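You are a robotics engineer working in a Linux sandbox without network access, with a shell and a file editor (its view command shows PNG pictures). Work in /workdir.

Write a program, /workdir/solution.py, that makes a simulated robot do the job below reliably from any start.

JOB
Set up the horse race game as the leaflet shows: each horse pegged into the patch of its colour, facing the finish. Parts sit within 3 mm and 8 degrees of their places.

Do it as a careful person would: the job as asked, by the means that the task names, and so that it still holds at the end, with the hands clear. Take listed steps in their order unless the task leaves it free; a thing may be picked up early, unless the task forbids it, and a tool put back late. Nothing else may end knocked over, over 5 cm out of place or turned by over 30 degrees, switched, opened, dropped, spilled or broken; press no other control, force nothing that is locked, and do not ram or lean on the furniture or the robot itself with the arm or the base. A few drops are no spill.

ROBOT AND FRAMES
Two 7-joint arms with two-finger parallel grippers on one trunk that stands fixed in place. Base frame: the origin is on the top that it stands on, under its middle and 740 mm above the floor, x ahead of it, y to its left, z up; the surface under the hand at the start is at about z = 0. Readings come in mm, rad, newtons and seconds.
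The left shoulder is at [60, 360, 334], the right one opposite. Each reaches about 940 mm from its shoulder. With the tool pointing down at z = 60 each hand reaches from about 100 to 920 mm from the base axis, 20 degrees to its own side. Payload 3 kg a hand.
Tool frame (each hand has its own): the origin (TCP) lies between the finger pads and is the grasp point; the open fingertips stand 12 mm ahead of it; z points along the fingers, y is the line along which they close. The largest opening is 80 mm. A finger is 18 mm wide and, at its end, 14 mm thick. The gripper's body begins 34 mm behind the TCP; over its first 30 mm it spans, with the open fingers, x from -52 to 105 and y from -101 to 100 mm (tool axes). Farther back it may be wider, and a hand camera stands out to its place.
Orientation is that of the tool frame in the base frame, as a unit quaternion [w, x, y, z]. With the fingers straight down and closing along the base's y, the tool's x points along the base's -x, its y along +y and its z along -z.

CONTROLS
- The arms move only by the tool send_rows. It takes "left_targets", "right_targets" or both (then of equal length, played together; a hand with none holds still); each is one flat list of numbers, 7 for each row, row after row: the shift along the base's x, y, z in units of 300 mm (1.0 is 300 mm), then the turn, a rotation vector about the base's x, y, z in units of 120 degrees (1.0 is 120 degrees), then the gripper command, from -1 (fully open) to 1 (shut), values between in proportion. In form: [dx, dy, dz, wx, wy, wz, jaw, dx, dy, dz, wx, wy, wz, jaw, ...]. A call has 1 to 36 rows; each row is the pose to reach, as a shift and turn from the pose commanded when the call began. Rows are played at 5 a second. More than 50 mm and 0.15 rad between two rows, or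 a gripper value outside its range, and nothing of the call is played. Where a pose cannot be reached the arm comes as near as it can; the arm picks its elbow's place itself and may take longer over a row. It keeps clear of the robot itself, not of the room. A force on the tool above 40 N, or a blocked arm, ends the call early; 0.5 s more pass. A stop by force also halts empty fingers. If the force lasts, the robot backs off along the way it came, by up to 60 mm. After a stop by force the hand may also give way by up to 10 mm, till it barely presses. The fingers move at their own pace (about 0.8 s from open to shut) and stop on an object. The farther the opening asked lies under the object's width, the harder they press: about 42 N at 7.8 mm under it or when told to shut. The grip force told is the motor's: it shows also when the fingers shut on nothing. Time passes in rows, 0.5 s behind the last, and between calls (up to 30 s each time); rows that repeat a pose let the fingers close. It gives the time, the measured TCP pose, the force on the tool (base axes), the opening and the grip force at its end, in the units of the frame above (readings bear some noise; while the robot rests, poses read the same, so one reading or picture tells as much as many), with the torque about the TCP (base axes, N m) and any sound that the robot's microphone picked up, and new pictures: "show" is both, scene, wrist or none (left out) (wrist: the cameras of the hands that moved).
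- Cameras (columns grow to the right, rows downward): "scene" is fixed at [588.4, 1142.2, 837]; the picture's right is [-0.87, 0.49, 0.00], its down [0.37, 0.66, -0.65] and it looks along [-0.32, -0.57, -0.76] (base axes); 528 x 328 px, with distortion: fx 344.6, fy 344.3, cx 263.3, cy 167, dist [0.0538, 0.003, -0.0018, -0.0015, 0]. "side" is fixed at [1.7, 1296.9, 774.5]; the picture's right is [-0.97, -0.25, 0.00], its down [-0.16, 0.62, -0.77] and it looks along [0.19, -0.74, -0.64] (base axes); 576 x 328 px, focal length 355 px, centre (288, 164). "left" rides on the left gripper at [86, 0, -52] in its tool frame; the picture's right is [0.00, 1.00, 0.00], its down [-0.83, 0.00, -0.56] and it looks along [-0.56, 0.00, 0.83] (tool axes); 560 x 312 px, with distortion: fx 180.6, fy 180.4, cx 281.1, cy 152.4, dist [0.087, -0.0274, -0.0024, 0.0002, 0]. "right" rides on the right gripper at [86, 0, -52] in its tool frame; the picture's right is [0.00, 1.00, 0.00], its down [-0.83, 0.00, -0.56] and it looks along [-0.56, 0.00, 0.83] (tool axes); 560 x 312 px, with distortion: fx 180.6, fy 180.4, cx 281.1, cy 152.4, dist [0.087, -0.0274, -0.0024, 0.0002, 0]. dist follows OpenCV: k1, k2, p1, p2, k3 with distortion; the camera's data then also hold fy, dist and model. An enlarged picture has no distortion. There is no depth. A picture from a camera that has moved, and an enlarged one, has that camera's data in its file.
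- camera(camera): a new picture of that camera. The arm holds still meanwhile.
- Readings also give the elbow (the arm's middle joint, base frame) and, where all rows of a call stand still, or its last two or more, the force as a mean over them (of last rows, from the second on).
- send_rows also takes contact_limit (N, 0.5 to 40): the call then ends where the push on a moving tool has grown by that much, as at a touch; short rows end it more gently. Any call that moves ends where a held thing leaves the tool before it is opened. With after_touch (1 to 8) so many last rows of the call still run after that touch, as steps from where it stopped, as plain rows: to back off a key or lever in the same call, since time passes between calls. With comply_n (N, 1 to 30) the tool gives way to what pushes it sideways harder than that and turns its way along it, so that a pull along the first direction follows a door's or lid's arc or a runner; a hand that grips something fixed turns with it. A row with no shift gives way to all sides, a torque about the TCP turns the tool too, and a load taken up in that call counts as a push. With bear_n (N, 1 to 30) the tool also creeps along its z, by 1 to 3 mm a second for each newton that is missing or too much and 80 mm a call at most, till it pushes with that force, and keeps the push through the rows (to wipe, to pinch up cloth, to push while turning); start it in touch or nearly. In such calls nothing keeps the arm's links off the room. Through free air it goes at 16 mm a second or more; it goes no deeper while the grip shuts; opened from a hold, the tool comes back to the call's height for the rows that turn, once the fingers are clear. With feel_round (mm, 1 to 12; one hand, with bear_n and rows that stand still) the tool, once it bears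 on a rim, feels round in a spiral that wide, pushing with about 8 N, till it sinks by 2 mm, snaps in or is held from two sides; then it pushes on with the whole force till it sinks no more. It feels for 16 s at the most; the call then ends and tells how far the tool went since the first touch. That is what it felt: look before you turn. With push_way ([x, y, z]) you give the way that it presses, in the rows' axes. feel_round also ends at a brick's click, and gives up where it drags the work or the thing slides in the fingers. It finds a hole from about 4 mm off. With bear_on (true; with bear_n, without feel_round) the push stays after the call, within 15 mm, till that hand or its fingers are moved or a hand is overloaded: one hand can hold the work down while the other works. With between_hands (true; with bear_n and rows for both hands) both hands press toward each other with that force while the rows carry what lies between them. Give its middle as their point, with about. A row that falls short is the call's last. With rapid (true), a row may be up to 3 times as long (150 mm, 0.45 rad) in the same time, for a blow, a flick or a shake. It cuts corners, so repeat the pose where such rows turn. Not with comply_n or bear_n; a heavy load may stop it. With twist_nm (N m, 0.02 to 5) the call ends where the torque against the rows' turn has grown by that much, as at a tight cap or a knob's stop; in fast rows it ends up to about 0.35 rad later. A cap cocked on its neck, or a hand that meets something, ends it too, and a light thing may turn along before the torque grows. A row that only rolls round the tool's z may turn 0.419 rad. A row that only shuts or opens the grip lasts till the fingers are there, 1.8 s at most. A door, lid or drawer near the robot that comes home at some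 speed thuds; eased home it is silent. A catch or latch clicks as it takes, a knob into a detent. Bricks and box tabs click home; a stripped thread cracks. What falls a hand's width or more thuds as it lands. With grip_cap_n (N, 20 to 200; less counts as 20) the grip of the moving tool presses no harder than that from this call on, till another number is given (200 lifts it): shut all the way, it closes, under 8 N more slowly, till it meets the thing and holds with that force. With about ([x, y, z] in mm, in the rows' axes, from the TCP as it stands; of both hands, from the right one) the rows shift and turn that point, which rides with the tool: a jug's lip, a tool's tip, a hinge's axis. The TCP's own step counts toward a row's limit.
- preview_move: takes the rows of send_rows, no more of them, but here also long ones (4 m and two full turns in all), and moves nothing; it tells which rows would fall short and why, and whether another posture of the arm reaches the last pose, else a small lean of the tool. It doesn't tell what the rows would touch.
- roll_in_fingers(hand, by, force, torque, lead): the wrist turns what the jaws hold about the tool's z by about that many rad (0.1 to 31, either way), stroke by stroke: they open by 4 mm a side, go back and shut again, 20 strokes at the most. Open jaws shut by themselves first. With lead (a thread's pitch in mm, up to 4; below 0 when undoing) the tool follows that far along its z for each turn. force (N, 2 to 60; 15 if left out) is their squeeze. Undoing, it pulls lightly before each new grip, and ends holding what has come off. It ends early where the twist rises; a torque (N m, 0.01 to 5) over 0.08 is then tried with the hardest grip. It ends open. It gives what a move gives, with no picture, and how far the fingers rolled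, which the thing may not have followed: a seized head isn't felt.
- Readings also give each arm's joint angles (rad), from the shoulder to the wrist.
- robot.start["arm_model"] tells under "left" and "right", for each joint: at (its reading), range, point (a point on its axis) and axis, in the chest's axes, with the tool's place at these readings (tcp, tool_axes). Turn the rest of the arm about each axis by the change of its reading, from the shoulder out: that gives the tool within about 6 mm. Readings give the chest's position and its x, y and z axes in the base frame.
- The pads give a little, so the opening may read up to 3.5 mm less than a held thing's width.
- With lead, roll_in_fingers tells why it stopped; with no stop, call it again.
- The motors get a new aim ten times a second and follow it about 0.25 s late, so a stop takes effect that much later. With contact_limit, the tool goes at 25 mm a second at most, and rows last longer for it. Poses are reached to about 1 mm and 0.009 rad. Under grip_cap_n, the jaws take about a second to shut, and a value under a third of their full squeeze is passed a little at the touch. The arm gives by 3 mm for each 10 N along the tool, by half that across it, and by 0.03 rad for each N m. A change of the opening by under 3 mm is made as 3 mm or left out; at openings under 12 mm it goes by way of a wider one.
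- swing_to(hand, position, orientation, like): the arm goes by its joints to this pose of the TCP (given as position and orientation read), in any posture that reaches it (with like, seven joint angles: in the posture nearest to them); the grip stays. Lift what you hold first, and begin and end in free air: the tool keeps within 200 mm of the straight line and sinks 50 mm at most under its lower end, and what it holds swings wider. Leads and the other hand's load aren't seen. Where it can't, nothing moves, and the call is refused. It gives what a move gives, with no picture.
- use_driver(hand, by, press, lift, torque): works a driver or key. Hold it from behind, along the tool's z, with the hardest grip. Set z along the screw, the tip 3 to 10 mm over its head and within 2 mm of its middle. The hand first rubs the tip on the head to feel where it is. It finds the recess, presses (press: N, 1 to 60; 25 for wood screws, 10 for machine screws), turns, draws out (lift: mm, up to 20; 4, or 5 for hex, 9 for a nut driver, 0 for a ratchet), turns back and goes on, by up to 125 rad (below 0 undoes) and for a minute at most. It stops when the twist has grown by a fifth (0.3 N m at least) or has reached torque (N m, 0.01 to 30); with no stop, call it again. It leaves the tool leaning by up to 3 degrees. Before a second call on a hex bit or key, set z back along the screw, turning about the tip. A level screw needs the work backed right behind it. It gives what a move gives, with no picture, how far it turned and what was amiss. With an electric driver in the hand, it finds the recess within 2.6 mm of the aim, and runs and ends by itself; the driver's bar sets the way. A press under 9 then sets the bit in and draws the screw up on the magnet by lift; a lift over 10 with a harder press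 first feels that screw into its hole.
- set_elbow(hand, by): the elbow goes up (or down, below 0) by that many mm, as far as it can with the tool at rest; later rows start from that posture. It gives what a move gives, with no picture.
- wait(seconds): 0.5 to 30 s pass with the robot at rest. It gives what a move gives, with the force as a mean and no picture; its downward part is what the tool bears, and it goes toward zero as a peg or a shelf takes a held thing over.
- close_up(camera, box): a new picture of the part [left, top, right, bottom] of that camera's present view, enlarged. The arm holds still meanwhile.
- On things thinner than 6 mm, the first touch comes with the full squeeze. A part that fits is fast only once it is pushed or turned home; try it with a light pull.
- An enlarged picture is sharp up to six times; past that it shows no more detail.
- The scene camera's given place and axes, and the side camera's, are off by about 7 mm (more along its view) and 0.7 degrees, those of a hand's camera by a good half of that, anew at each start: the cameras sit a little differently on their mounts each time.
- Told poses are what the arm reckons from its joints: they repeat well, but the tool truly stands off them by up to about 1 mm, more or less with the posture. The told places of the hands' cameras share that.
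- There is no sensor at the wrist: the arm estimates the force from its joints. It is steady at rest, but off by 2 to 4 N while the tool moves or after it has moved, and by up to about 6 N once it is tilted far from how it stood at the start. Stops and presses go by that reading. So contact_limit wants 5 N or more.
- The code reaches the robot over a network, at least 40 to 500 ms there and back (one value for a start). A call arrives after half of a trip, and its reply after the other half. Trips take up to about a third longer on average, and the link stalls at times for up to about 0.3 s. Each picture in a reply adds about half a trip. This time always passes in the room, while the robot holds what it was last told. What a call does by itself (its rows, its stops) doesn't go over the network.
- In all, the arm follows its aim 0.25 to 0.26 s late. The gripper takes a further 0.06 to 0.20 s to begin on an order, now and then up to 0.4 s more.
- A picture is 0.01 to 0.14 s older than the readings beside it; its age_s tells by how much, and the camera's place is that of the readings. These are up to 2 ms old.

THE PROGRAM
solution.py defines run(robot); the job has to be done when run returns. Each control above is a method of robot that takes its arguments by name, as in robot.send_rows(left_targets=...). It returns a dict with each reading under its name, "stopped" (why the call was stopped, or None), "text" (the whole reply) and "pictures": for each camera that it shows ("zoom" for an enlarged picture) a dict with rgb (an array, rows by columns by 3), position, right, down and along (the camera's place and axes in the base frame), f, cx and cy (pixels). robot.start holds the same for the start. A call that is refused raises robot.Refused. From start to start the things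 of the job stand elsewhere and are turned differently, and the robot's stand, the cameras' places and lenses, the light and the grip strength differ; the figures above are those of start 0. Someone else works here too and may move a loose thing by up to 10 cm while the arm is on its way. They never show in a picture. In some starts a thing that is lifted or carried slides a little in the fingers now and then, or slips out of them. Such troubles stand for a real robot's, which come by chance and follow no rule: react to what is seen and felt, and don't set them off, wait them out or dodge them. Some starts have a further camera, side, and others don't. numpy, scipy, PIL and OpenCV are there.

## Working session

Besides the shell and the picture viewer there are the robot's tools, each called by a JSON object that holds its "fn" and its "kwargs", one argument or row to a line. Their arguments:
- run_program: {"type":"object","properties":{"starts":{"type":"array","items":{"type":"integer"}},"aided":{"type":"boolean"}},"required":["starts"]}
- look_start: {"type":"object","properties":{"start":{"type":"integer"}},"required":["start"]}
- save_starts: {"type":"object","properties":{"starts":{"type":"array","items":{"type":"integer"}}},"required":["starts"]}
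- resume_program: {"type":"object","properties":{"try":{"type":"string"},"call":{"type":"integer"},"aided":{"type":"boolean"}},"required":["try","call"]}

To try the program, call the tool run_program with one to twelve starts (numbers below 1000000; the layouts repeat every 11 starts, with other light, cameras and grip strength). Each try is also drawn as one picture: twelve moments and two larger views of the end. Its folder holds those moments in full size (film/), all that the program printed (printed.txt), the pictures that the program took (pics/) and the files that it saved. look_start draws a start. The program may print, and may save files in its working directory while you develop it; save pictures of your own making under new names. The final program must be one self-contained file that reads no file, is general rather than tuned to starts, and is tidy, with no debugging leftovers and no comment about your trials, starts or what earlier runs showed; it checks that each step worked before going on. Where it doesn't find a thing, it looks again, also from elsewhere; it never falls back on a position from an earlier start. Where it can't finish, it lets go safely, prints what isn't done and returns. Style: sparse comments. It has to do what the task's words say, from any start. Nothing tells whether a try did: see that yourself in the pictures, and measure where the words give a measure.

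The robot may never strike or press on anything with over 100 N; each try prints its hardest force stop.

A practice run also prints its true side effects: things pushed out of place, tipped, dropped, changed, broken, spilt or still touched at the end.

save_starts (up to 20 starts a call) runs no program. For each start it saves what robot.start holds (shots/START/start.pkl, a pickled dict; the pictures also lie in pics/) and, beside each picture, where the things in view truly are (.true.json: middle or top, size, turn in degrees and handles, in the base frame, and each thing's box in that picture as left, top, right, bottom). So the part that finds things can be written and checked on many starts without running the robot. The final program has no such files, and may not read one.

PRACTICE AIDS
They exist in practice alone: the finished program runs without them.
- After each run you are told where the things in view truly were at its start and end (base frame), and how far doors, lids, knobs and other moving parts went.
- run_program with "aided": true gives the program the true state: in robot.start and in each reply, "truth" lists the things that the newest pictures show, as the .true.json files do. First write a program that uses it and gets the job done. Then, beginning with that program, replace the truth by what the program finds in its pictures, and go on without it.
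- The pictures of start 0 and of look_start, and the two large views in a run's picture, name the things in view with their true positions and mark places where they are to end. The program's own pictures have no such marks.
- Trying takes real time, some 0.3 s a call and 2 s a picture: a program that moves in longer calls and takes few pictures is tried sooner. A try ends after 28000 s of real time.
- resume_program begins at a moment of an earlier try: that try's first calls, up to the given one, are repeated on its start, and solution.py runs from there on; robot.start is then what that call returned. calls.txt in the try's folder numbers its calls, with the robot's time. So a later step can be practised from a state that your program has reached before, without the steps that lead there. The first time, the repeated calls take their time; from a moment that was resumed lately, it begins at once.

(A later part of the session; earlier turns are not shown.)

{"fn": "run_program", "kwargs": {
  "starts": [0,1,2,3,4,5,6,7,8,9,10],
  "aided": true
}}

```text
start 0: the program ran to its end; ended at 819 s after 478 calls; force stops 0; side effects: none; picture: runs/023_start0/film.png
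truly, at the start (base frame, mm): race track board middle [319.0, 469.0, 11.0], turned -92.0 degrees; red horse middle [503.0, 848.0, 25.0], turned -177.0 degrees; blue horse middle [320.0, 925.0, 25.0], turned -27.0 degrees; yellow horse middle [109.0, 737.0, 25.0], turned 20.0 degrees; purple horse middle [131.0, 869.0, 25.0], turned -136.0 degrees; orange horse middle [459.0, 687.0, 25.0], turned -16.0 degrees; black horse middle [57.0, 604.0, 25.0], turned -25.0 degrees; white fence middle [112.0, 222.0, 5.0], turned 52.0 degrees; white fence middle [79.0, 110.0, 20.0], turned 110.0 degrees; white fence middle [359.0, 203.0, 30.0], turned -90.0 degrees; white fence middle [122.0, 536.0, 20.0], turned 86.0 degrees; striped post middle [459.0, 251.0, 58.0], turned -90.0 degrees; striped post middle [459.0, 203.0, 58.0], turned -90.0 degrees; little gold cup middle [459.0, 155.0, 35.0], turned -90.0 degrees; finish beam middle [349.0, 103.0, 13.0], turned -95.0 degrees; vanilla ring donut middle [399.0, 14.0, 18.0], turned -82.0 degrees
truly, at the end (base frame, mm): race track board middle [320.0, 470.0, 11.0], turned -92.0 degrees; red horse middle [413.0, 599.0, 37.0], turned -92.0 degrees; blue horse middle [376.0, 537.0, 37.0], turned -92.0 degrees; yellow horse middle [341.0, 602.0, 37.0], turned -91.0 degrees; purple horse middle [303.0, 539.0, 37.0], turned -92.0 degrees; orange horse middle [269.0, 603.0, 37.0], turned -91.0 degrees; black horse middle [231.0, 540.0, 37.0], turned -92.0 degrees; white fence middle [197.0, 450.0, 32.0], turned 88.0 degrees; white fence middle [201.0, 577.0, 32.0], turned 89.0 degrees; white fence middle [441.0, 442.0, 32.0], turned 88.0 degrees; white fence middle [445.0, 570.0, 32.0], turned -92.0 degrees; striped post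 middle [439.0, 351.0, 60.0], turned -92.0 degrees; striped post middle [195.0, 358.0, 60.0], turned -3.0 degrees; little gold cup middle [333.0, 311.0, 37.0], turned 149.0 degrees; finish beam middle [317.0, 355.0, 110.0], turned -92.0 degrees
Setback: the fence was missed
Not set up: post

start 1: the program ran to its end; ended at 801 s after 448 calls; force stops 0; side effects: none; picture: runs/023_start1/film.png
truly, at the start (base frame, mm): race track board middle [361.0, 276.0, 11.0], turned -90.0 degrees; red horse middle [353.0, 211.0, 28.0], turned 156.0 degrees; blue horse middle [307.0, 754.0, 25.0], turned -60.0 degrees; yellow horse middle [467.0, 573.0, 25.0], turned 84.0 degrees; purple horse middle [162.0, 492.0, 25.0], turned -148.0 degrees; orange horse middle [464.0, 664.0, 25.0], turned 68.0 degrees; black horse middle [393.0, 682.0, 25.0], turned 173.0 degrees; white fence middle [216.0, -4.0, 30.0], turned -92.0 degrees; white fence middle [261.0, -5.0, 30.0], turned -92.0 degrees; white fence middle [123.0, -16.0, 20.0], turned 61.0 degrees; white fence middle [351.0, -9.0, 30.0], turned -92.0 degrees; striped post middle [408.0, 37.0, 58.0], turned -92.0 degrees; striped post middle [406.0, -11.0, 58.0], turned -92.0 degrees; little gold cup middle [547.0, 22.0, 25.0], turned 60.0 degrees; finish beam middle [347.0, -110.0, 13.0], turned -87.0 degrees; race game leaflet middle [620.0, 269.0, 133.0], turned -89.0 degrees
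truly, at the end (base frame, mm): race track board middle [361.0, 276.0, 11.0], turned -90.0 degrees; red horse middle [450.0, 408.0, 37.0], turned -90.0 degrees; blue horse middle [415.0, 345.0, 37.0], turned -91.0 degrees; yellow horse middle [379.0, 408.0, 37.0], turned -90.0 degrees; purple horse middle [343.0, 344.0, 37.0], turned -90.0 degrees; orange horse middle [306.0, 408.0, 37.0], turned -90.0 degrees; black horse middle [271.0, 343.0, 37.0], turned -90.0 degrees; white fence middle [239.0, 380.0, 32.0], turned 90.0 degrees; white fence middle [483.0, 253.0, 32.0], turned 90.0 degrees; white fence middle [239.0, 252.0, 32.0], turned -90.0 degrees; white fence middle [483.0, 381.0, 32.0], turned -90.0 degrees; striped post middle [483.0, 160.0, 60.0], turned -167.0 degrees; striped post middle [240.0, 159.0, 60.0], turned 93.0 degrees; little gold cup middle [379.0, 118.0, 37.0], turned 105.0 degrees; finish beam middle [362.0, 161.0, 110.0], turned -90.0 degrees
Setback: the beam was missed
The game is set up.

start 2: the program ran to its end; ended at 97 s after 51 calls; force stops 0; side effects: none; picture: runs/023_start2/film.png
truly, at the start (base frame, mm): race track board middle [335.0, 180.0, 11.0], turned -90.0 degrees; red horse middle [531.0, 466.0, 25.0], turned -77.0 degrees; blue horse middle [476.0, 602.0, 25.0], turned -172.0 degrees; yellow horse middle [100.0, 173.0, 25.0], turned -136.0 degrees; purple horse middle [111.0, 570.0, 25.0], turned 3.0 degrees; orange horse middle [469.0, 404.0, 25.0], turned -43.0 degrees; black horse middle [378.0, 653.0, 25.0], turned -178.0 degrees; white fence middle [217.0, -130.0, 30.0], turned -54.0 degrees; white fence middle [129.0, -130.0, 20.0], turned -99.0 degrees; white fence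 middle [316.0, -101.0, 30.0], turned -94.0 degrees; white fence middle [361.0, -104.0, 30.0], turned -94.0 degrees; striped post middle [419.0, -60.0, 58.0], turned -94.0 degrees; striped post middle [416.0, -108.0, 58.0], turned -94.0 degrees; little gold cup middle [501.0, -107.0, 12.0], turned 93.0 degrees; finish beam middle [332.0, -210.0, 13.0], turned -92.0 degrees; race game leaflet middle [608.0, 142.0, 133.0], turned -88.0 degrees
truly, at the end (base frame, mm): race track board middle [335.0, 180.0, 11.0], turned -90.0 degrees; red horse middle [531.0, 466.0, 25.0], turned -77.0 degrees; blue horse middle [476.0, 602.0, 25.0], turned -172.0 degrees; yellow horse middle [100.0, 173.0, 25.0], turned -136.0 degrees; purple horse middle [111.0, 570.0, 25.0], turned 3.0 degrees; orange horse middle [469.0, 404.0, 25.0], turned -43.0 degrees; black horse middle [378.0, 653.0, 25.0], turned -178.0 degrees; white fence middle [217.0, -130.0, 30.0], turned -54.0 degrees; white fence middle [129.0, -130.0, 20.0], turned -99.0 degrees; white fence middle [316.0, -101.0, 30.0], turned -94.0 degrees; white fence middle [361.0, -104.0, 30.0], turned -94.0 degrees; striped post middle [419.0, -60.0, 58.0], turned -94.0 degrees; striped post middle [416.0, -108.0, 58.0], turned -94.0 degrees; little gold cup middle [501.0, -107.0, 12.0], turned 93.0 degrees; finish beam middle [332.0, -210.0, 13.0], turned -92.0 degrees
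Stopped: the board could not be measured
Not set up: yellow horse, blue horse, red horse, black horse, orange horse, purple horse, fence, fence, fence, fence, cup, post, post, beam

start 3: the program crashed; ended at 1859 s after 1300 calls; force stops 0; side effects: none; picture: runs/023_start3/film.png
truly, at the start (base frame, mm): race track board middle [333.0, 36.0, 11.0], turned -86.0 degrees; red horse middle [214.0, 465.0, 25.0], turned -81.0 degrees; blue horse middle [457.0, 277.0, 25.0], turned 90.0 degrees; yellow horse middle [279.0, 502.0, 25.0], turned 74.0 degrees; purple horse middle [59.0, 175.0, 25.0], turned 123.0 degrees; orange horse middle [500.0, 296.0, 25.0], turned -97.0 degrees; black horse middle [438.0, 504.0, 25.0], turned -158.0 degrees; white fence middle [225.0, -248.0, 30.0], turned -90.0 degrees; white fence middle [93.0, -128.0, 20.0], turned 95.0 degrees; white fence middle [315.0, -248.0, 30.0], turned -90.0 degrees; white fence middle [111.0, -207.0, 20.0], turned -1.0 degrees; striped post middle [415.0, -200.0, 58.0], turned -90.0 degrees; striped post middle [415.0, -248.0, 58.0], turned -90.0 degrees; little gold cup middle [516.0, -275.0, 25.0], turned 66.0 degrees; finish beam middle [357.0, -355.0, 13.0], turned -85.0 degrees; race game leaflet middle [615.0, 16.0, 133.0], turned -90.0 degrees
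truly, at the end (base frame, mm): race track board middle [332.0, 37.0, 11.0], turned -86.0 degrees; red horse middle [413.0, 174.0, 37.0], turned -86.0 degrees; blue horse middle [381.0, 109.0, 37.0], turned -86.0 degrees; yellow horse middle [341.0, 170.0, 37.0], turned -86.0 degrees; purple horse middle [310.0, 104.0, 37.0], turned -86.0 degrees; orange horse middle [270.0, 165.0, 37.0], turned -86.0 degrees; black horse middle [237.0, 99.0, 37.0], turned -86.0 degrees; white fence middle [455.0, 22.0, 32.0], turned -86.0 degrees; white fence middle [203.0, 133.0, 32.0], turned -86.0 degrees; white fence middle [447.0, 149.0, 32.0], turned -86.0 degrees; white fence middle [212.0, 5.0, 32.0], turned -86.0 degrees; striped post middle [461.0, -70.0, 60.0], turned 169.0 degrees; striped post middle [212.0, -81.0, 61.0], turned -76.0 degrees; little gold cup middle [360.0, -120.0, 37.0], turned -155.0 degrees; finish beam middle [273.0, -118.0, 30.0], turned -126.0 degrees; fence block middle [325.0, -248.0, 10.0], turned -90.0 degrees
Setback: the post was not found
Setback: the post was not found
Setback: the post was not found
Setback: the post was not found
Setback: the post was not found
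Setback: the post was not found
Traceback (most recent call last):
  File "solution.py", line 2044, in run
    _run(R); log('end')
    ~~~~^^^
  File "solution.py", line 1947, in run
    fill(cell, name, slot)
    ~~~~^^^^^^^^^^^^^^^^^^
  File "solution.py", line 2007, in g
    try: r=f(*a,**k)
           ~^^^^^^^^
  File "solution.py", line 1917, in fill
    setbacks += not attempt(advance, cell, name, slot)
                    ~~~~~~~^^^^^^^^^^^^^^^^^^^^^^^^^^^
  File "solution.py", line 1903, in attempt
    step(*arguments)
    ~~~~^^^^^^^^^^^^
  File "solution.py", line 1892, in advance
    part, steps = choose(cell, name, cell.board.T @ slot)
                  ~~~~~~^^^^^^^^^^^^^^^^^^^^^^^^^^^^^^^^^
  File "solution.py", line 1876, in choose
    hunt(cell, parts[0])
    ~~~~^^^^^^^^^^^^^^^^
  File "solution.py", line 2007, in g
    try: r=f(*a,**k)
           ~^^^^^^^^
  File "solution.py", line 1640, in hunt
    views = [*tour(cell, spots, views), *views]
              ~~~~^^^^^^^^^^^^^^^^^^^^
  File "solution.py", line 2007, in g
    try: r=f(*a,**k)
           ~^^^^^^^^
  File "solution.py", line 1500, in tour
    views.append(arm.look(np.vstack(new[:, None] + lattice((-45, 45), (-45, 45), (-15, 40))), 3))
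                 ~~~~~~~~^^^^^^^^^^^^^^^^^^^^^^^^^^^^^^^^^^^^^^^^^^^^^^^^^^^^^^^^^^^^^^^^^^^^^^^
  File "solution.py", line 1134, in look
    view = View(self.cell.photograph(self.side, uv.min(0) - 4, uv.max(0) + 4, zoom), self.cast, self.mount)
                ~~~~~~~~~~~~~~~~~~~~^^^^^^^^^^^^^^^^^^^^^^^^^^^^^^^^^^^^^^^^^^^^^^^
  File "solution.py", line 1238, in photograph
    tiles = [self.call("close_up", camera=camera, box=[*corner.tolist(), *(corner + size).tolist()])["pictures"]["zoom"]
             ~~~~~~~~~^^^^^^^^^^^^^^^^^^^^^^^^^^^^^^^^^^^^^^^^^^^^^^^^^^^^^^^^^^^^^^^^^^^^^^^^^^^^^^
  File "solution.py", line 1169, in call
    reply = getattr(self.robot, control)(**arguments)
  File "solution.py", line 1979, in f
    if s.n>1300: s.log('CALL CAP'); raise RuntimeError('call cap')
                                    ^^^^^^^^^^^^^^^^^^^^^^^^^^^^^^
RuntimeError: call cap

start 4: the program ran to its end; ended at 737 s after 425 calls; force stops 0; side effects: none; picture: runs/023_start4/film.png
truly, at the start (base frame, mm): race track board middle [310.0, 385.0, 11.0], turned -91.0 degrees; red horse middle [527.0, 663.0, 25.0], turned -47.0 degrees; blue horse middle [157.0, 776.0, 25.0], turned -36.0 degrees; yellow horse middle [250.0, 637.0, 35.0], turned -90.0 degrees; purple horse middle [484.0, 814.0, 25.0], turned -153.0 degrees; orange horse middle [59.0, 637.0, 25.0], turned -143.0 degrees; black horse middle [377.0, 809.0, 25.0], turned 11.0 degrees; white fence middle [225.0, 102.0, 30.0], turned -90.0 degrees; white fence middle [270.0, 102.0, 30.0], turned -90.0 degrees; white fence middle [315.0, 102.0, 30.0], turned -90.0 degrees; white fence middle [549.0, 97.0, 20.0], turned 47.0 degrees; striped post middle [415.0, 150.0, 58.0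], turned -90.0 degrees; striped post middle [415.0, 102.0, 58.0], turned -90.0 degrees; little gold cup middle [129.0, 180.0, 25.0], turned 147.0 degrees; finish beam middle [274.0, -6.0, 13.0], turned -89.0 degrees; vanilla ring donut middle [399.0, -86.0, 18.0], turned -82.0 degrees
truly, at the end (base frame, mm): race track board middle [309.0, 385.0, 11.0], turned -91.0 degrees; red horse middle [402.0, 516.0, 37.0], turned -91.0 degrees; blue horse middle [365.0, 453.0, 37.0], turned -91.0 degrees; yellow horse middle [330.0, 517.0, 37.0], turned -91.0 degrees; purple horse middle [293.0, 454.0, 37.0], turned -91.0 degrees; orange horse middle [258.0, 519.0, 37.0], turned -91.0 degrees; black horse middle [220.0, 455.0, 37.0], turned -91.0 degrees; white fence middle [189.0, 492.0, 32.0], turned 89.0 degrees; white fence middle [630.0, 85.0, 20.0], turned 16.0 degrees; white fence middle [433.0, 487.0, 32.0], turned -91.0 degrees; white fence middle [431.0, 360.0, 32.0], turned 89.0 degrees; striped post middle [429.0, 268.0, 60.0], turned -136.0 degrees; striped post middle [186.0, 272.0, 60.0], turned -1.0 degrees; little gold cup middle [325.0, 227.0, 37.0], turned -139.0 degrees; finish beam middle [308.0, 270.0, 110.0], turned -91.0 degrees
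Setback: the left arm has no way there
Setback: the left arm has no way there
Setback: the left arm has no way there
Setback: the right arm has no way there
Setback: the right arm has no way there
Setback: the right arm has no way there
Setback: there is no way to bring the fence to its place
Setback: there is no way to bring the fence to its place
Setback: there is no way to bring the fence to its place
Setback: there is no way to bring the fence to its place
Setback: there is no way to bring the fence to its place
Setback: there is no way to bring the fence to its place
Setback: there is no way to bring the fence to its place
Setback: there is no way to bring the fence to its place
Setback: there is no way to bring the fence to its place
Setback: there is no way to bring the fence to its place
Not set up: fence

start 5: the program ran to its end; ended at 771 s after 401 calls; force stops 0; side effects: none; picture: runs/023_start5/film.png
truly, at the start (base frame, mm): race track board middle [343.0, 383.0, 11.0], turned -89.0 degrees; red horse middle [83.0, 662.0, 25.0], turned -25.0 degrees; blue horse middle [512.0, 700.0, 25.0], turned 83.0 degrees; yellow horse middle [460.0, 629.0, 25.0], turned 163.0 degrees; purple horse middle [182.0, 675.0, 6.0], turned 164.0 degrees; orange horse middle [63.0, 496.0, 25.0], turned -127.0 degrees; black horse middle [353.0, 827.0, 25.0], turned -46.0 degrees; white fence middle [216.0, 72.0, 30.0], turned 125.0 degrees; white fence middle [270.0, 102.0, 30.0], turned -90.0 degrees; white fence middle [328.0, 179.0, 20.0], turned -179.0 degrees; white fence middle [360.0, 102.0, 30.0], turned -90.0 degrees; striped post middle [415.0, 150.0, 58.0], turned -90.0 degrees; striped post middle [415.0, 102.0, 58.0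], turned -90.0 degrees; little gold cup middle [519.0, 115.0, 25.0], turned -154.0 degrees; finish beam middle [271.0, -6.0, 13.0], turned -89.0 degrees; horse block middle [325.0, 680.0, 10.0], turned -90.0 degrees
truly, at the end (base frame, mm): race track board middle [342.0, 383.0, 11.0], turned -88.0 degrees; red horse middle [429.0, 517.0, 37.0], turned -89.0 degrees; blue horse middle [394.0, 452.0, 37.0], turned -89.0 degrees; yellow horse middle [357.0, 516.0, 37.0], turned -88.0 degrees; purple horse middle [322.0, 451.0, 37.0], turned -88.0 degrees; orange horse middle [285.0, 514.0, 37.0], turned -88.0 degrees; black horse middle [250.0, 448.0, 37.0], turned -89.0 degrees; white fence middle [221.0, 356.0, 32.0], turned -89.0 degrees; white fence middle [218.0, 484.0, 32.0], turned 92.0 degrees; white fence middle [461.0, 490.0, 32.0], turned -88.0 degrees; white fence middle [465.0, 363.0, 32.0], turned 92.0 degrees; striped post middle [468.0, 271.0, 60.0], turned 58.0 degrees; striped post middle [224.0, 264.0, 60.0], turned -45.0 degrees; little gold cup middle [365.0, 226.0, 37.0], turned -123.0 degrees; finish beam middle [346.0, 267.0, 110.0], turned -88.0 degrees
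The game is set up.

start 6: the program ran to its end; ended at 863 s after 457 calls; force stops 0; side effects: none; picture: runs/023_start6/film.png
truly, at the start (base frame, mm): race track board middle [325.0, 272.0, 11.0], turned -91.0 degrees; red horse middle [330.0, 749.0, 25.0], turned 58.0 degrees; blue horse middle [512.0, 582.0, 25.0], turned 6.0 degrees; yellow horse middle [218.0, 723.0, 25.0], turned 168.0 degrees; purple horse middle [78.0, 539.0, 25.0], turned 92.0 degrees; orange horse middle [169.0, 498.0, 25.0], turned -139.0 degrees; black horse middle [519.0, 642.0, 25.0], turned 111.0 degrees; white fence middle [72.0, 194.0, 20.0], turned -38.0 degrees; white fence middle [117.0, 28.0, 20.0], turned 41.0 degrees; white fence middle [322.0, -10.0, 30.0], turned -88.0 degrees; white fence middle [367.0, -8.0, 30.0], turned -88.0 degrees; striped post middle [420.0, 42.0, 58.0], turned -88.0 degrees; striped post middle [422.0, -6.0, 58.0], turned -88.0 degrees; little gold cup middle [72.0, -72.0, 25.0], turned -29.0 degrees; finish beam middle [466.0, -113.0, 13.0], turned 91.0 degrees; fence block middle [332.0, -10.0, 10.0], turned -88.0 degrees
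truly, at the end (base frame, mm): race track board middle [325.0, 272.0, 11.0], turned -91.0 degrees; red horse middle [418.0, 403.0, 37.0], turned -91.0 degrees; blue horse middle [381.0, 339.0, 37.0], turned -91.0 degrees; yellow horse middle [347.0, 404.0, 37.0], turned -91.0 degrees; purple horse middle [309.0, 341.0, 37.0], turned -91.0 degrees; orange horse middle [275.0, 406.0, 37.0], turned -91.0 degrees; black horse middle [237.0, 343.0, 37.0], turned -92.0 degrees; white fence middle [206.0, 379.0, 32.0], turned 89.0 degrees; white fence middle [203.0, 252.0, 32.0], turned -91.0 degrees; white fence middle [447.0, 246.0, 32.0], turned -92.0 degrees; white fence middle [450.0, 374.0, 32.0], turned -91.0 degrees; striped post middle [445.0, 154.0, 60.0], turned -43.0 degrees; striped post middle [201.0, 160.0, 60.0], turned -103.0 degrees; little gold cup middle [340.0, 114.0, 37.0], turned 29.0 degrees; finish beam middle [323.0, 156.0, 110.0], turned -91.0 degrees
The game is set up.

start 7: the program ran to its end; ended at 995 s after 437 calls; force stops 0; side effects: none; picture: runs/023_start7/film.png
truly, at the start (base frame, mm): race track board middle [335.0, 380.0, 11.0], turned -90.0 degrees; red horse middle [480.0, 681.0, 25.0], turned -138.0 degrees; blue horse middle [124.0, 643.0, 25.0], turned 101.0 degrees; yellow horse middle [471.0, 625.0, 25.0], turned -10.0 degrees; purple horse middle [135.0, 491.0, 25.0], turned -30.0 degrees; orange horse middle [400.0, 637.0, 35.0], turned -90.0 degrees; black horse middle [178.0, 647.0, 6.0], turned 148.0 degrees; white fence middle [240.0, 117.0, 30.0], turned -96.0 degrees; white fence middle [285.0, 112.0, 30.0], turned -96.0 degrees; white fence middle [111.0, 142.0, 20.0],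 turned 42.0 degrees; white fence middle [375.0, 103.0, 30.0], turned -96.0 degrees; striped post middle [434.0, 146.0, 58.0], turned -96.0 degrees; striped post middle [430.0, 98.0, 58.0], turned -96.0 degrees; little gold cup middle [516.0, 105.0, 25.0], turned 85.0 degrees; finish beam middle [335.0, -4.0, 13.0], turned -90.0 degrees; race game leaflet middle [607.0, 381.0, 133.0], turned -94.0 degrees
truly, at the end (base frame, mm): race track board middle [335.0, 379.0, 11.0], turned -90.0 degrees; red horse middle [425.0, 511.0, 37.0], turned -89.0 degrees; blue horse middle [389.0, 448.0, 37.0], turned -90.0 degrees; yellow horse middle [353.0, 511.0, 37.0], turned -90.0 degrees; purple horse middle [317.0, 447.0, 37.0], turned -91.0 degrees; orange horse middle [281.0, 511.0, 37.0], turned -90.0 degrees; black horse middle [245.0, 447.0, 37.0], turned -90.0 degrees; white fence middle [213.0, 355.0, 32.0], turned 90.0 degrees; white fence middle [457.0, 355.0, 32.0], turned -90.0 degrees; white fence middle [213.0, 483.0, 32.0], turned -90.0 degrees; white fence middle [457.0, 483.0, 32.0], turned 90.0 degrees; striped post middle [457.0, 263.0, 60.0], turned 24.0 degrees; striped post middle [213.0, 264.0, 60.0], turned -50.0 degrees; little gold cup middle [516.0, 105.0, 25.0], turned 85.0 degrees; finish beam middle [335.0, 263.0, 110.0], turned -90.0 degrees
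Setback: the black horse was not handed over
Setback: the orange horse slipped out
Setback: there is no way to bring the cup to its place
Setback: there is no way to bring the cup to its place
Setback: there is no way to bring the cup to its place
Setback: there is no way to bring the cup to its place
Setback: there is no way to bring the cup to its place
Setback: there is no way to bring the cup to its place
Setback: there is no way to bring the cup to its place
Setback: there is no way to bring the cup to its place
Setback: there is no way to bring the cup to its place
Setback: there is no way to bring the cup to its place
Setback: there is no way to bring the cup to its place
Setback: there is no way to bring the cup to its place
Setback: there is no way to bring the cup to its place
Setback: there is no way to bring the cup to its place
Setback: there is no way to bring the cup to its place
Not set up: cup

start 8: the program ran to its end; ended at 695 s after 412 calls; force stops 0; side effects: none; picture: runs/023_start8/film.png
truly, at the start (base frame, mm): race track board middle [341.0, -512.0, 11.0], turned -92.0 degrees; red horse middle [325.0, -263.0, 35.0], turned -90.0 degrees; blue horse middle [475.0, -77.0, 25.0], turned -66.0 degrees; yellow horse middle [137.0, -238.0, 25.0], turned 24.0 degrees; purple horse middle [138.0, -473.0, 25.0], turned -153.0 degrees; orange horse middle [206.0, -82.0, 25.0], turned -10.0 degrees; black horse middle [544.0, -174.0, 25.0], turned -173.0 degrees; white fence middle [225.0, -798.0, 30.0], turned -90.0 degrees; white fence middle [270.0, -798.0, 30.0], turned -90.0 degrees; white fence middle [116.0, -595.0, 20.0], turned -84.0 degrees; white fence middle [130.0, -774.0, 20.0], turned 31.0 degrees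; striped post middle [415.0, -750.0, 58.0], turned -90.0 degrees; striped post middle [415.0, -798.0, 58.0], turned -90.0 degrees; little gold cup middle [469.0, -748.0, 25.0], turned -119.0 degrees; finish beam middle [375.0, -908.0, 13.0], turned -89.0 degrees; fence block middle [325.0, -798.0, 10.0], turned -90.0 degrees
truly, at the end (base frame, mm): race track board middle [342.0, -511.0, 11.0], turned -92.0 degrees; red horse middle [436.0, -383.0, 37.0], turned -91.0 degrees; blue horse middle [398.0, -445.0, 37.0], turned -91.0 degrees; yellow horse middle [364.0, -380.0, 37.0], turned -92.0 degrees; purple horse middle [326.0, -443.0, 37.0], turned -92.0 degrees; orange horse middle [292.0, -378.0, 37.0], turned -91.0 degrees; black horse middle [254.0, -440.0, 37.0], turned -92.0 degrees; white fence middle [223.0, -404.0, 32.0], turned -92.0 degrees; white fence middle [463.0, -540.0, 32.0], turned 88.0 degrees; white fence middle [467.0, -411.0, 32.0], turned -92.0 degrees; white fence middle [219.0, -532.0, 32.0], turned 88.0 degrees; striped post middle [460.0, -631.0, 60.0], turned -47.0 degrees; striped post middle [216.0, -624.0, 60.0], turned 103.0 degrees; little gold cup middle [354.0, -670.0, 37.0], turned -137.0 degrees; finish beam middle [338.0, -628.0, 110.0], turned -92.0 degrees
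The game is set up.

start 9: the program ran to its end; ended at 713 s after 435 calls; force stops 0; side effects: none; picture: runs/023_start9/film.png
truly, at the start (base frame, mm): race track board middle [339.0, 478.0, 11.0], turned -93.0 degrees; red horse middle [150.0, 493.0, 25.0], turned 53.0 degrees; blue horse middle [301.0, 939.0, 25.0], turned -119.0 degrees; yellow horse middle [130.0, 828.0, 25.0], turned -157.0 degrees; purple horse middle [93.0, 645.0, 25.0], turned -3.0 degrees; orange horse middle [466.0, 715.0, 25.0], turned 111.0 degrees; black horse middle [554.0, 812.0, 25.0], turned 54.0 degrees; white fence middle [225.0, 202.0, 30.0], turned -90.0 degrees; white fence middle [270.0, 202.0, 30.0], turned -90.0 degrees; white fence middle [566.0, 179.0, 20.0], turned -141.0 degrees; white fence middle [360.0, 202.0, 30.0], turned -90.0 degrees; striped post middle [415.0, 250.0, 58.0], turned -90.0 degrees; striped post middle [415.0, 202.0, 58.0], turned -90.0 degrees; little gold cup middle [119.0, 229.0, 25.0], turned 120.0 degrees; finish beam middle [389.0, 87.0, 13.0], turned -88.0 degrees; vanilla ring donut middle [399.0, 14.0, 18.0], turned -82.0 degrees
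truly, at the end (base frame, mm): race track board middle [339.0, 477.0, 11.0], turned -93.0 degrees; red horse middle [435.0, 604.0, 37.0], turned -93.0 degrees; blue horse middle [396.0, 543.0, 37.0], turned -92.0 degrees; yellow horse middle [364.0, 608.0, 37.0], turned -93.0 degrees; purple horse middle [324.0, 546.0, 37.0], turned -93.0 degrees; orange horse middle [292.0, 612.0, 37.0], turned -93.0 degrees; black horse middle [253.0, 550.0, 37.0], turned -93.0 degrees; white fence middle [223.0, 587.0, 32.0], turned 87.0 degrees; white fence middle [216.0, 459.0, 32.0], turned 87.0 degrees; white fence middle [459.0, 447.0, 32.0], turned 87.0 degrees; white fence middle [466.0, 575.0, 32.0], turned -93.0 degrees; striped post middle [455.0, 355.0, 60.0], turned -93.0 degrees; striped post middle [212.0, 367.0, 60.0], turned -3.0 degrees; little gold cup middle [350.0, 318.0, 37.0], turned 103.0 degrees; finish beam middle [334.0, 361.0, 110.0], turned -93.0 degrees
Not set up: post

start 10: the program ran to its end; ended at 753 s after 394 calls; force stops 0; side effects: none; picture: runs/023_start10/film.png
truly, at the start (base frame, mm): race track board middle [318.0, -27.0, 11.0], turned -90.0 degrees; red horse middle [83.0, 177.0, 25.0], turned 109.0 degrees; blue horse middle [475.0, 347.0, 25.0], turned -62.0 degrees; yellow horse middle [135.0, 166.0, 25.0], turned 102.0 degrees; purple horse middle [299.0, 317.0, 35.0], turned -90.0 degrees; orange horse middle [374.0, 231.0, 35.0], turned -90.0 degrees; black horse middle [302.0, 410.0, 25.0], turned 33.0 degrees; white fence middle [225.0, -298.0, 30.0], turned -90.0 degrees; white fence middle [80.0, -191.0, 20.0], turned 100.0 degrees; white fence middle [315.0, -298.0, 30.0], turned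 -90.0 degrees; white fence middle [577.0, -256.0, 20.0], turned -125.0 degrees; striped post middle [415.0, -250.0, 58.0], turned -90.0 degrees; striped post middle [415.0, -298.0, 58.0], turned -90.0 degrees; little gold cup middle [492.0, -331.0, 11.0], turned 77.0 degrees; finish beam middle [273.0, -408.0, 13.0], turned -94.0 degrees; race game leaflet middle [605.0, 28.0, 133.0], turned -92.0 degrees
truly, at the end (base frame, mm): race track board middle [318.0, -27.0, 11.0], turned -91.0 degrees; red horse middle [409.0, 104.0, 37.0], turned -90.0 degrees; blue horse middle [372.0, 41.0, 37.0], turned -90.0 degrees; yellow horse middle [337.0, 105.0, 37.0], turned -91.0 degrees; purple horse middle [300.0, 42.0, 37.0], turned -91.0 degrees; orange horse middle [265.0, 106.0, 37.0], turned -90.0 degrees; black horse middle [229.0, 42.0, 37.0], turned -90.0 degrees; white fence middle [196.0, -49.0, 32.0], turned 90.0 degrees; white fence middle [197.0, 78.0, 32.0], turned 90.0 degrees; white fence middle [439.0, -51.0, 32.0], turned 89.0 degrees; white fence middle [441.0, 77.0, 32.0], turned -90.0 degrees; striped post middle [439.0, -144.0, 60.0], turned -165.0 degrees; striped post middle [195.0, -142.0, 60.0], turned -164.0 degrees; little gold cup middle [334.0, -184.0, 37.0], turned -121.0 degrees; finish beam middle [318.0, -142.0, 110.0], turned -91.0 degrees; chocolate ring donut middle [241.0, -644.0, 18.0], turned 169.0 degrees
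The game is set up.
```

```bash
cd /workdir && cut -c1-250 runs/023_start2/log.txt | sed 's/array//g'; cat src/d_vision.py
```

```text
   1    0.0    4    search board [(1.03, 338, 179, 11), (1.03, 338, 179, 11), (0.59, 338, 156, 11), (0.59, 338, 179, 11), (0.58, 338, 179, 11)]
   1    0.0    4 glimpse 1.03 (([337.6, 179.5]), -89)
  11   17.2    5 tour [([331.2, 475. , 355. ])]
  11   17.2    8    search board [(0.82, 346, 184, 10), (0.81, 346, 184, 10), (0.49, 346, 185, 10), (0.49, 346, 185, 10), (0.36, 348, 25, 11)]
  11   17.2    8 board 1 [345.7 184.2  21.2] -89.6
  20   38.8    9 align left False [0. 0. 0. 0. 0. 0.] [345.7 184.2  21.2] -89.6
  26   44.0    9 tour [([331.3, 480.9, 354.7])]
  26   44.0   13    search board [(0.83, 346, 184, 10), (0.83, 346, 184, 10), (0.5, 346, 185, 10), (0.5, 346, 185, 10), (0.28, 392, 219, 11)]
  26   44.0   13 board 1 [346.1 183.5  21.1] -89.4
  33   61.9   14 align left False [0. 0. 0. 0. 0. 0.] [346.1 183.5  21.1] -89.4
  39   67.0   14 tour [([330.8, 479.9, 354.5])]
  39   67.0   18    search board [(0.82, 346, 184, 10), (0.82, 346, 184, 10), (0.5, 346, 185, 11), (0.5, 346, 185, 11), (0.29, 392, 219, 11)]
  39   67.0   18 board 1 [346.  184.5  21.2] -89.3
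  48   89.3   19 align left False [0. 0. 0. 0. 0. 0.] [346.  184.5  21.2] -89.3
  51   96.7   19 end


# ---------------------------------------------------------------- seeing

def colour_cast(rgb):
    """The camera's gain for each colour, from the grey things that fill most of a picture."""
    tone = np.log(rgb.reshape(-1, 3)[::7] + 1.0)
    tone = tone[(tone.min(1) > 3.7) & (tone.max(1) < 5.45)]
    tone, cast = tone - tone.mean(1, keepdims=True), np.zeros(3)
    for radius in (.25, .12, .06):
        cast = np.median(np.vstack([tone[np.linalg.norm(tone - cast, axis=1) < radius], cast]), 0)
    return np.exp(cast).astype(np.float32)


class View:
    def __init__(self, picture, cast=1, mount=EYE, blockers=()):
        axes = np.column_stack([picture[k] for k in ("right", "down", "along")])
        self.told = pose(Rotation.from_matrix(axes).as_matrix(), picture["position"])
        self.tool, self.blockers = self.told @ inv(CAMERA), list(blockers)
        self.f, self.principal = picture["f"], np.array([picture["cx"], picture["cy"]])
        self.size = np.array(picture["rgb"].shape[1::-1])
        self.rgb = cv2.GaussianBlur(picture["rgb"].astype(np.float32) / cast, (0, 0), .7)
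        tone = np.log(self.rgb + 14)
        grey = tone.mean(2, keepdims=True)
        self.tone = grey + 2 * (tone - grey)
        self.remount(mount)

    def remount(self, mount):
        self.T = self.told @ mount
        self.eye = self.T[:3, 3]

    def project(self, X):
        d = (X - self.eye) @ self.T[:3, :3]
        return d[..., :2] / np.maximum(d[..., 2:], 1e-3) * self.f + self.principal

    def shows(self, X, blockers=()):
        uv = self.project(X)
        inside = ((uv > 2) & (uv < self.size - 3)).all(-1)
        inside[inside] = ~hidden(self.blockers + list(blockers), X[inside], self.eye)
        return inside

    def sample(self, image, uv):
        uv = np.clip(uv, -1, 2000).astype(np.float32)
        return cv2.remap(image, uv[..., 0], uv[..., 1], cv2.INTER_LINEAR, borderMode=cv2.BORDER_REPLICATE)


def visible_lines(shape, T, view, blockers, most):
    eye = apply(inv(T), view.eye)
    lines = shape.lines(eye)
    keep = np.flatnonzero(view.shows(apply(T, lines[0] + .5 * lines[2]), blockers))
    keep = keep[np.linspace(0, len(keep) - 1, min(len(keep), most)).astype(int)]
    keep = keep[~shape.shades(lines[0][keep] + .55 * lines[2][keep], eye)]
    return [column[keep] for column in lines]


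def probe_lines(lines, T, view, spread):
    """Searches across each edge: its direction, its offset in mm, its weight and how well it is borne out."""
    X, tangent, _, _, polarity = lines
    across = unit(np.cross(tangent, X - apply(inv(T), view.eye)))
    uv = view.project(apply(T, X))
    normal = unit(view.project(apply(T, X + .1 * tangent)) - uv)[:, ::-1] * [1, -1]
    scale = dot(view.project(apply(T, X + .1 * across)) - uv, normal) * 10
    normal, scale = normal * np.sign(scale)[:, None], np.abs(scale) + 1e-6
    sigma = np.maximum(spread * scale, .8)
    pitch = np.maximum(.8, sigma / 3.2)[:, None]
    steps = np.arange(-10, 11) * pitch
    profile = view.sample(view.tone, uv[:, None] + steps[..., None] * normal[:, None])
    change = profile[:, 2:] - profile[:, :-2]
    strength = np.where(polarity[:, None] != 0, (-polarity[:, None] * change.mean(2)).clip(0), np.sqrt((change ** 2).mean(2)))
    before, peak, after = strength[:, :-2], strength[:, 1:-1], strength[:, 2:]
    is_peak = (peak > before) & (peak >= after)
    offset = is_peak * (steps[:, 2:-2] + pitch * .5 * (before - after) / np.minimum(before - 2 * peak + after, -1e-6))
    weight = is_peak * peak ** 2 / (peak ** 2 + .01) * np.exp(-.5 * (offset / sigma[:, None]) ** 2)
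    support = weight.max(1)
    weight = weight ** 2 * np.sqrt(peak)
    return across, dot(weight, offset) / (weight.sum(1) + 1e-9) / scale, support * (spread * scale / sigma) ** 2, support


def on_level(shape, T, give=.02):
    """The slack of a thing that rests on a level top."""
    return 30, 30, give, give / 3, give / 3, .02 if shape.is_round and abs(T[2, 2]) > .9 else 30


def refine(shape, T, views, slack, axes=None, spreads=(2.5, 1.5, .8, .4), blockers=(), most=500):
    """Fits the shape's edges to the pictures: its pose, and how well the edges, those of its ends too, are borne out.

    Slack is how far (mm, degrees) it may leave T along the axes.
    """
    base = pose(np.eye(3) if axes is None else axes[:3, :3], apply(T, shape.centre))
    stiffness = np.diag(1 / (np.array(slack) * np.repeat([1, np.pi / 180], 3)) ** 2)
    change, start = np.zeros(6), inv(base) @ T
    for spread in spreads:
        lines = [visible_lines(shape, T, view, blockers, most) for view in views]
        seen = [(found, view) for found, view in zip(lines, views) if len(found[0]) > 5]
        for _ in range(3):
            normal, pull, local = stiffness.copy(), -stiffness @ change, inv(base) @ T
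            for found, view in seen:
                across, offset, weight, _ = probe_lines(found, T, view, spread)
                across = across @ local[:3, :3].T
                slope = np.hstack([across, np.cross(apply(local, found[0]) - change[:3], across)])
                weight = weight * np.where(found[3], 1, .5) / (2 * spread) ** 2
                normal += slope.T * weight @ slope
                pull += slope.T * weight @ offset
            change += 1.3 * np.linalg.solve(normal, pull)
            T = base @ twist(change) @ start
    probes = [np.column_stack(probe_lines(found, T, view, .4))[found[3]] for found, view in seen]
    lengthwise, support = np.vstack(probes + [np.zeros((8, 6))])[:, [0, 5]].T
    return T, min(support.mean(), .3 + (support @ lengthwise ** 2 + 1) / (lengthwise @ lengthwise + 1))


def calibrate(views, board, give):
    """The camera's true place on its hand and the board's pose, which may shift by give; None if the pictures don't tell."""
    fits = [refine(BOARD, board, [view], [30] * 6, spreads=(6, 4, 2.5, 1.5, .8, .4, .4), most=900) for view in views]
    pairs = [(view, T) for view, (T, support) in zip(views, fits) if support > .5]
    corners = lattice((-70, 70), (-60, 60), (0,))
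    leeway = np.array([4, 4, 4, .008, .008, .008, give, give, .5, .001, .001, give / 300])

    def misfit(v):
        true = apply(board @ twist(v[6:]), corners)
        gaps = [apply(view.told @ twist(v[:6]) @ inv(view.told) @ T, corners) - true for view, T in pairs]
        return np.append(gaps, v / leeway)

    if len(pairs) < (2 if give > 1 else 1):
        return None
    v = least_squares(misfit, np.zeros(12), loss="soft_l1").x
    return twist(v[:6]), board @ twist(v[6:])
```

```bash
cd /workdir && cat dev/replay.py dev/lib.py; for s in 0 1 2 3 4 5 6 7 8 9 10; do echo $s; grep -E "align|glimpse" runs/023_start$s/log.txt | cut -c1-200; done
```

```text
# usage: exec; G=replay(run, hooks) runs the run's own program against its record
import sys,glob,pickle,os,time,numpy as np,cv2
np.set_printoptions(precision=2,suppress=True,linewidth=200)
sys.path.insert(0,'/workdir/dev')
class Done(BaseException): pass
class Replay:
    class Refused(Exception): pass
    def __init__(s,run,stop=10**9):
        s.dir=glob.glob(f'/workdir/runs/{run}*')[0]; s.f=open(s.dir+'/rec.pkl','rb'); s.start=pickle.load(s.f); s.n=0; s.stop=stop; s.truth=[]
    def __getattr__(s,name):
        def f(**k):
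            s.n+=1
            if s.n>s.stop: raise Done
            try: nm,kk,r=pickle.load(s.f)
            except EOFError: raise Done
            assert nm==name,(s.n,nm,name)
            if isinstance(r,str): raise s.Refused(r)
            s.truth=r.get('truth') or s.truth
            return dict(r,pictures={c:dict(p,rgb=cv2.imdecode(np.frombuffer(p['rgb'],np.uint8),1)) for c,p in r['pictures'].items()})
        return f
def program(R):
    G={'__name__':'sol'}; src=open(R.dir+'/solution.py').read().split('\n# DEV')[0]; exec(compile(src,'sol','exec'),G); return G
import sys,glob,json,time,pickle,os
sys.path.insert(0,'/workdir/dev')
from util import load,gridimg,gam
for _f in LIBS if 'LIBS' in globals() else ('a_geometry','b_shapes','b2_models','c_kinematics','d_vision'):
    exec(compile(open(f'/workdir/src/{_f}.py').read(),_f,'exec'))
np.set_printoptions(precision=2,suppress=True,linewidth=200)
K=np.array([1,1,1,57.3,57.3,57.3])
def getview(path,mount=EYE,width=80):
    c=load(path); v=View(c,1,mount); v.raw=c['rgb']; v.blockers=[b.at(v.tool) for b in PALM[:3]+fingers(width)]; return v
def rectv(v,T,w,h,s):
    g=lattice((np.arange(int(h*s))+.5)/s-h/2,(np.arange(int(w*s))+.5)/s-w/2).reshape(int(h*s),int(w*s),2)
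    X=apply(T,np.stack([g[...,1],0*g[...,0],-g[...,0]],-1)); uv=v.project(X).astype(np.float32)
    return cv2.remap(v.raw,uv[...,0],uv[...,1],cv2.INTER_CUBIC)
def draw(v,items,z=2,blockers=(),im=None):
    im=cv2.resize(gam(v.raw,.75),None,fx=z,fy=z,interpolation=cv2.INTER_CUBIC) if im is None else im
    for shape,T in items:
        L=visible_lines(shape,T,v,blockers,3000)
        for u,s in zip(v.project(apply(T,L[0])),L[3]):
            cv2.circle(im,(int(((u[0]+.5)*z-.5)*16),int(((u[1]+.5)*z-.5)*16)),14 if z>1 else 8,(0,255,0) if s else (0,255,255),-1,cv2.LINE_AA,4)
    return im
def save(ims,cols,path='/workdir/dev/g.png'):
    H=max(i.shape[0] for i in ims); W=max(i.shape[1] for i in ims); o=[]
    for i in ims: c=np.zeros((H,W,3),np.uint8); c[:i.shape[0],:i.shape[1]]=i; o.append(c)
    while len(o)%cols: o.append(np.zeros_like(o[0]))
    cv2.imwrite(path,np.vstack([np.hstack(o[i:i+cols]) for i in range(0,len(o),cols)])[...,::-1])
0
   1    0.0    4 glimpse 0.9 (array([333.5, 461.3]), -91)
  18   37.4    9 align left True [-0.5 -3.  -3.5  0.1  0.1  0.2] [319.5 470.   22.2] -91.4
  30   68.7   12 align right True [ 2.7  1.5 -0.6 -0.2 -0.3 -0.5] [318.  468.6  22. ] -91.5
1
   1    0.0    4 glimpse 0.97 (array([357. , 273.1]), -90)
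  20   38.6    9 align left True [-3.5  1.2  2.2  0.  -0.2 -0.1] [361.4 276.2  22.3] -89.9
  30   61.8    9 align right True [-1.9 -4.1 -4.1 -0.   0.3 -0.1] [361.  275.7  22.3] -89.9
2
   1    0.0    4 glimpse 1.03 (array([337.6, 179.5]), -89)
  20   38.8    9 align left False [0. 0. 0. 0. 0. 0.] [345.7 184.2  21.2] -89.6
  33   61.9   14 align left False [0. 0. 0. 0. 0. 0.] [346.1 183.5  21.1] -89.4
  48   89.3   19 align left False [0. 0. 0. 0. 0. 0.] [346.  184.5  21.2] -89.3
3
   2    0.0    9 glimpse 0.87 (array([331.9,  46.7]), -86)
  22   43.0   14 align left True [ 0.5  1.6 -1.6  0.2 -0.3 -0.2] [333.9  36.6  20.8] -86.1
  35   71.1   15 align right True [-2.  -5.4  8.1  0.1 -0.1  0.3] [332.6  36.6  20.9] -86.1
4
   1    0.0    4 glimpse 0.99 (array([293.6, 399.2]), -91)
  20   35.2    9 align left True [ 2.4 -1.6 -3.3  0.3 -0.  -0.1] [309.1 384.2  21.6] -91.1
  30   59.0   10 align right True [ 1.2  2.1 -9.2 -0.1 -0.4  0. ] [310.4 385.5  21.6] -91.1
5
   1    0.0    4 glimpse 0.93 (array([333.5, 387.4]), -88)
  20   38.8    9 align left True [-1.7 -1.  -8.3 -0.1  0.1 -0.2] [343.5 384.6  21.5] -88.8
  32   67.2   10 align right True [ 2.2 -0.1  3.7  0.3 -0.2  0.2] [343.3 383.5  21.6] -88.8
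6
   1    0.0    4 glimpse 1.01 (array([316.2, 270.3]), -92)
  17   35.6    9 align left True [-0.6 -3.1  0.1 -0.2 -0.2 -0.3] [324.3 272.2  23.1] -91.2
  28   60.9   10 align right True [-0.2 -2.7 -5.3 -0.1 -0.1 -0.1] [325.6 272.3  23.2] -91.2
7
   1    0.0    4 glimpse 0.89 (array([336. , 371.7]), -91)
  19   39.7    8 align left True [-0.8  1.4 -1.2  0.  -0.1  0. ] [334.5 379.1  20.9] -89.8
  31   69.3    9 align right True [-1.1 -0.1  4.   0.1  0.1 -0.5] [334.7 379.8  21.1] -89.8
8
   1    0.0    4 glimpse 0.78 (array([ 335.7, -525.9]), -91)
  21   37.9    8 align right True [ 5.5 -1.  -0.7 -0.   0.3 -0.2] [ 342.  -512.2   23. ] -92.1
  31   56.8    9 align left True [ 2.8 -0.2 -1.8 -0.1  0.2  0.2] [ 340.4 -511.1   22.8] -92.0
9
   1    0.0    4 glimpse 0.92 (array([335.4, 469.9]), -92)
  18   34.7    8 align left True [-1.6 -2.6  4.5  0.  -0.2  0.3] [339.7 478.5  22.8] -93.0
  32   61.7   10 align right True [ 4.8 -0.5  3.6  0.1 -0.   0.4] [339.3 479.3  23. ] -93.0
10
   2    0.0    8 glimpse 1.12 (array([315.5, -18.6]), -90)
  24   59.2   13 align right True [-0.8  1.   5.4 -0.3 -0.   0. ] [317.9 -27.6  21.4] -90.4
  37   90.0   14 align left True [-0.6 -0.1 -1.2 -0.   0.2  0.4] [317.9 -28.   21.4] -90.4
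```

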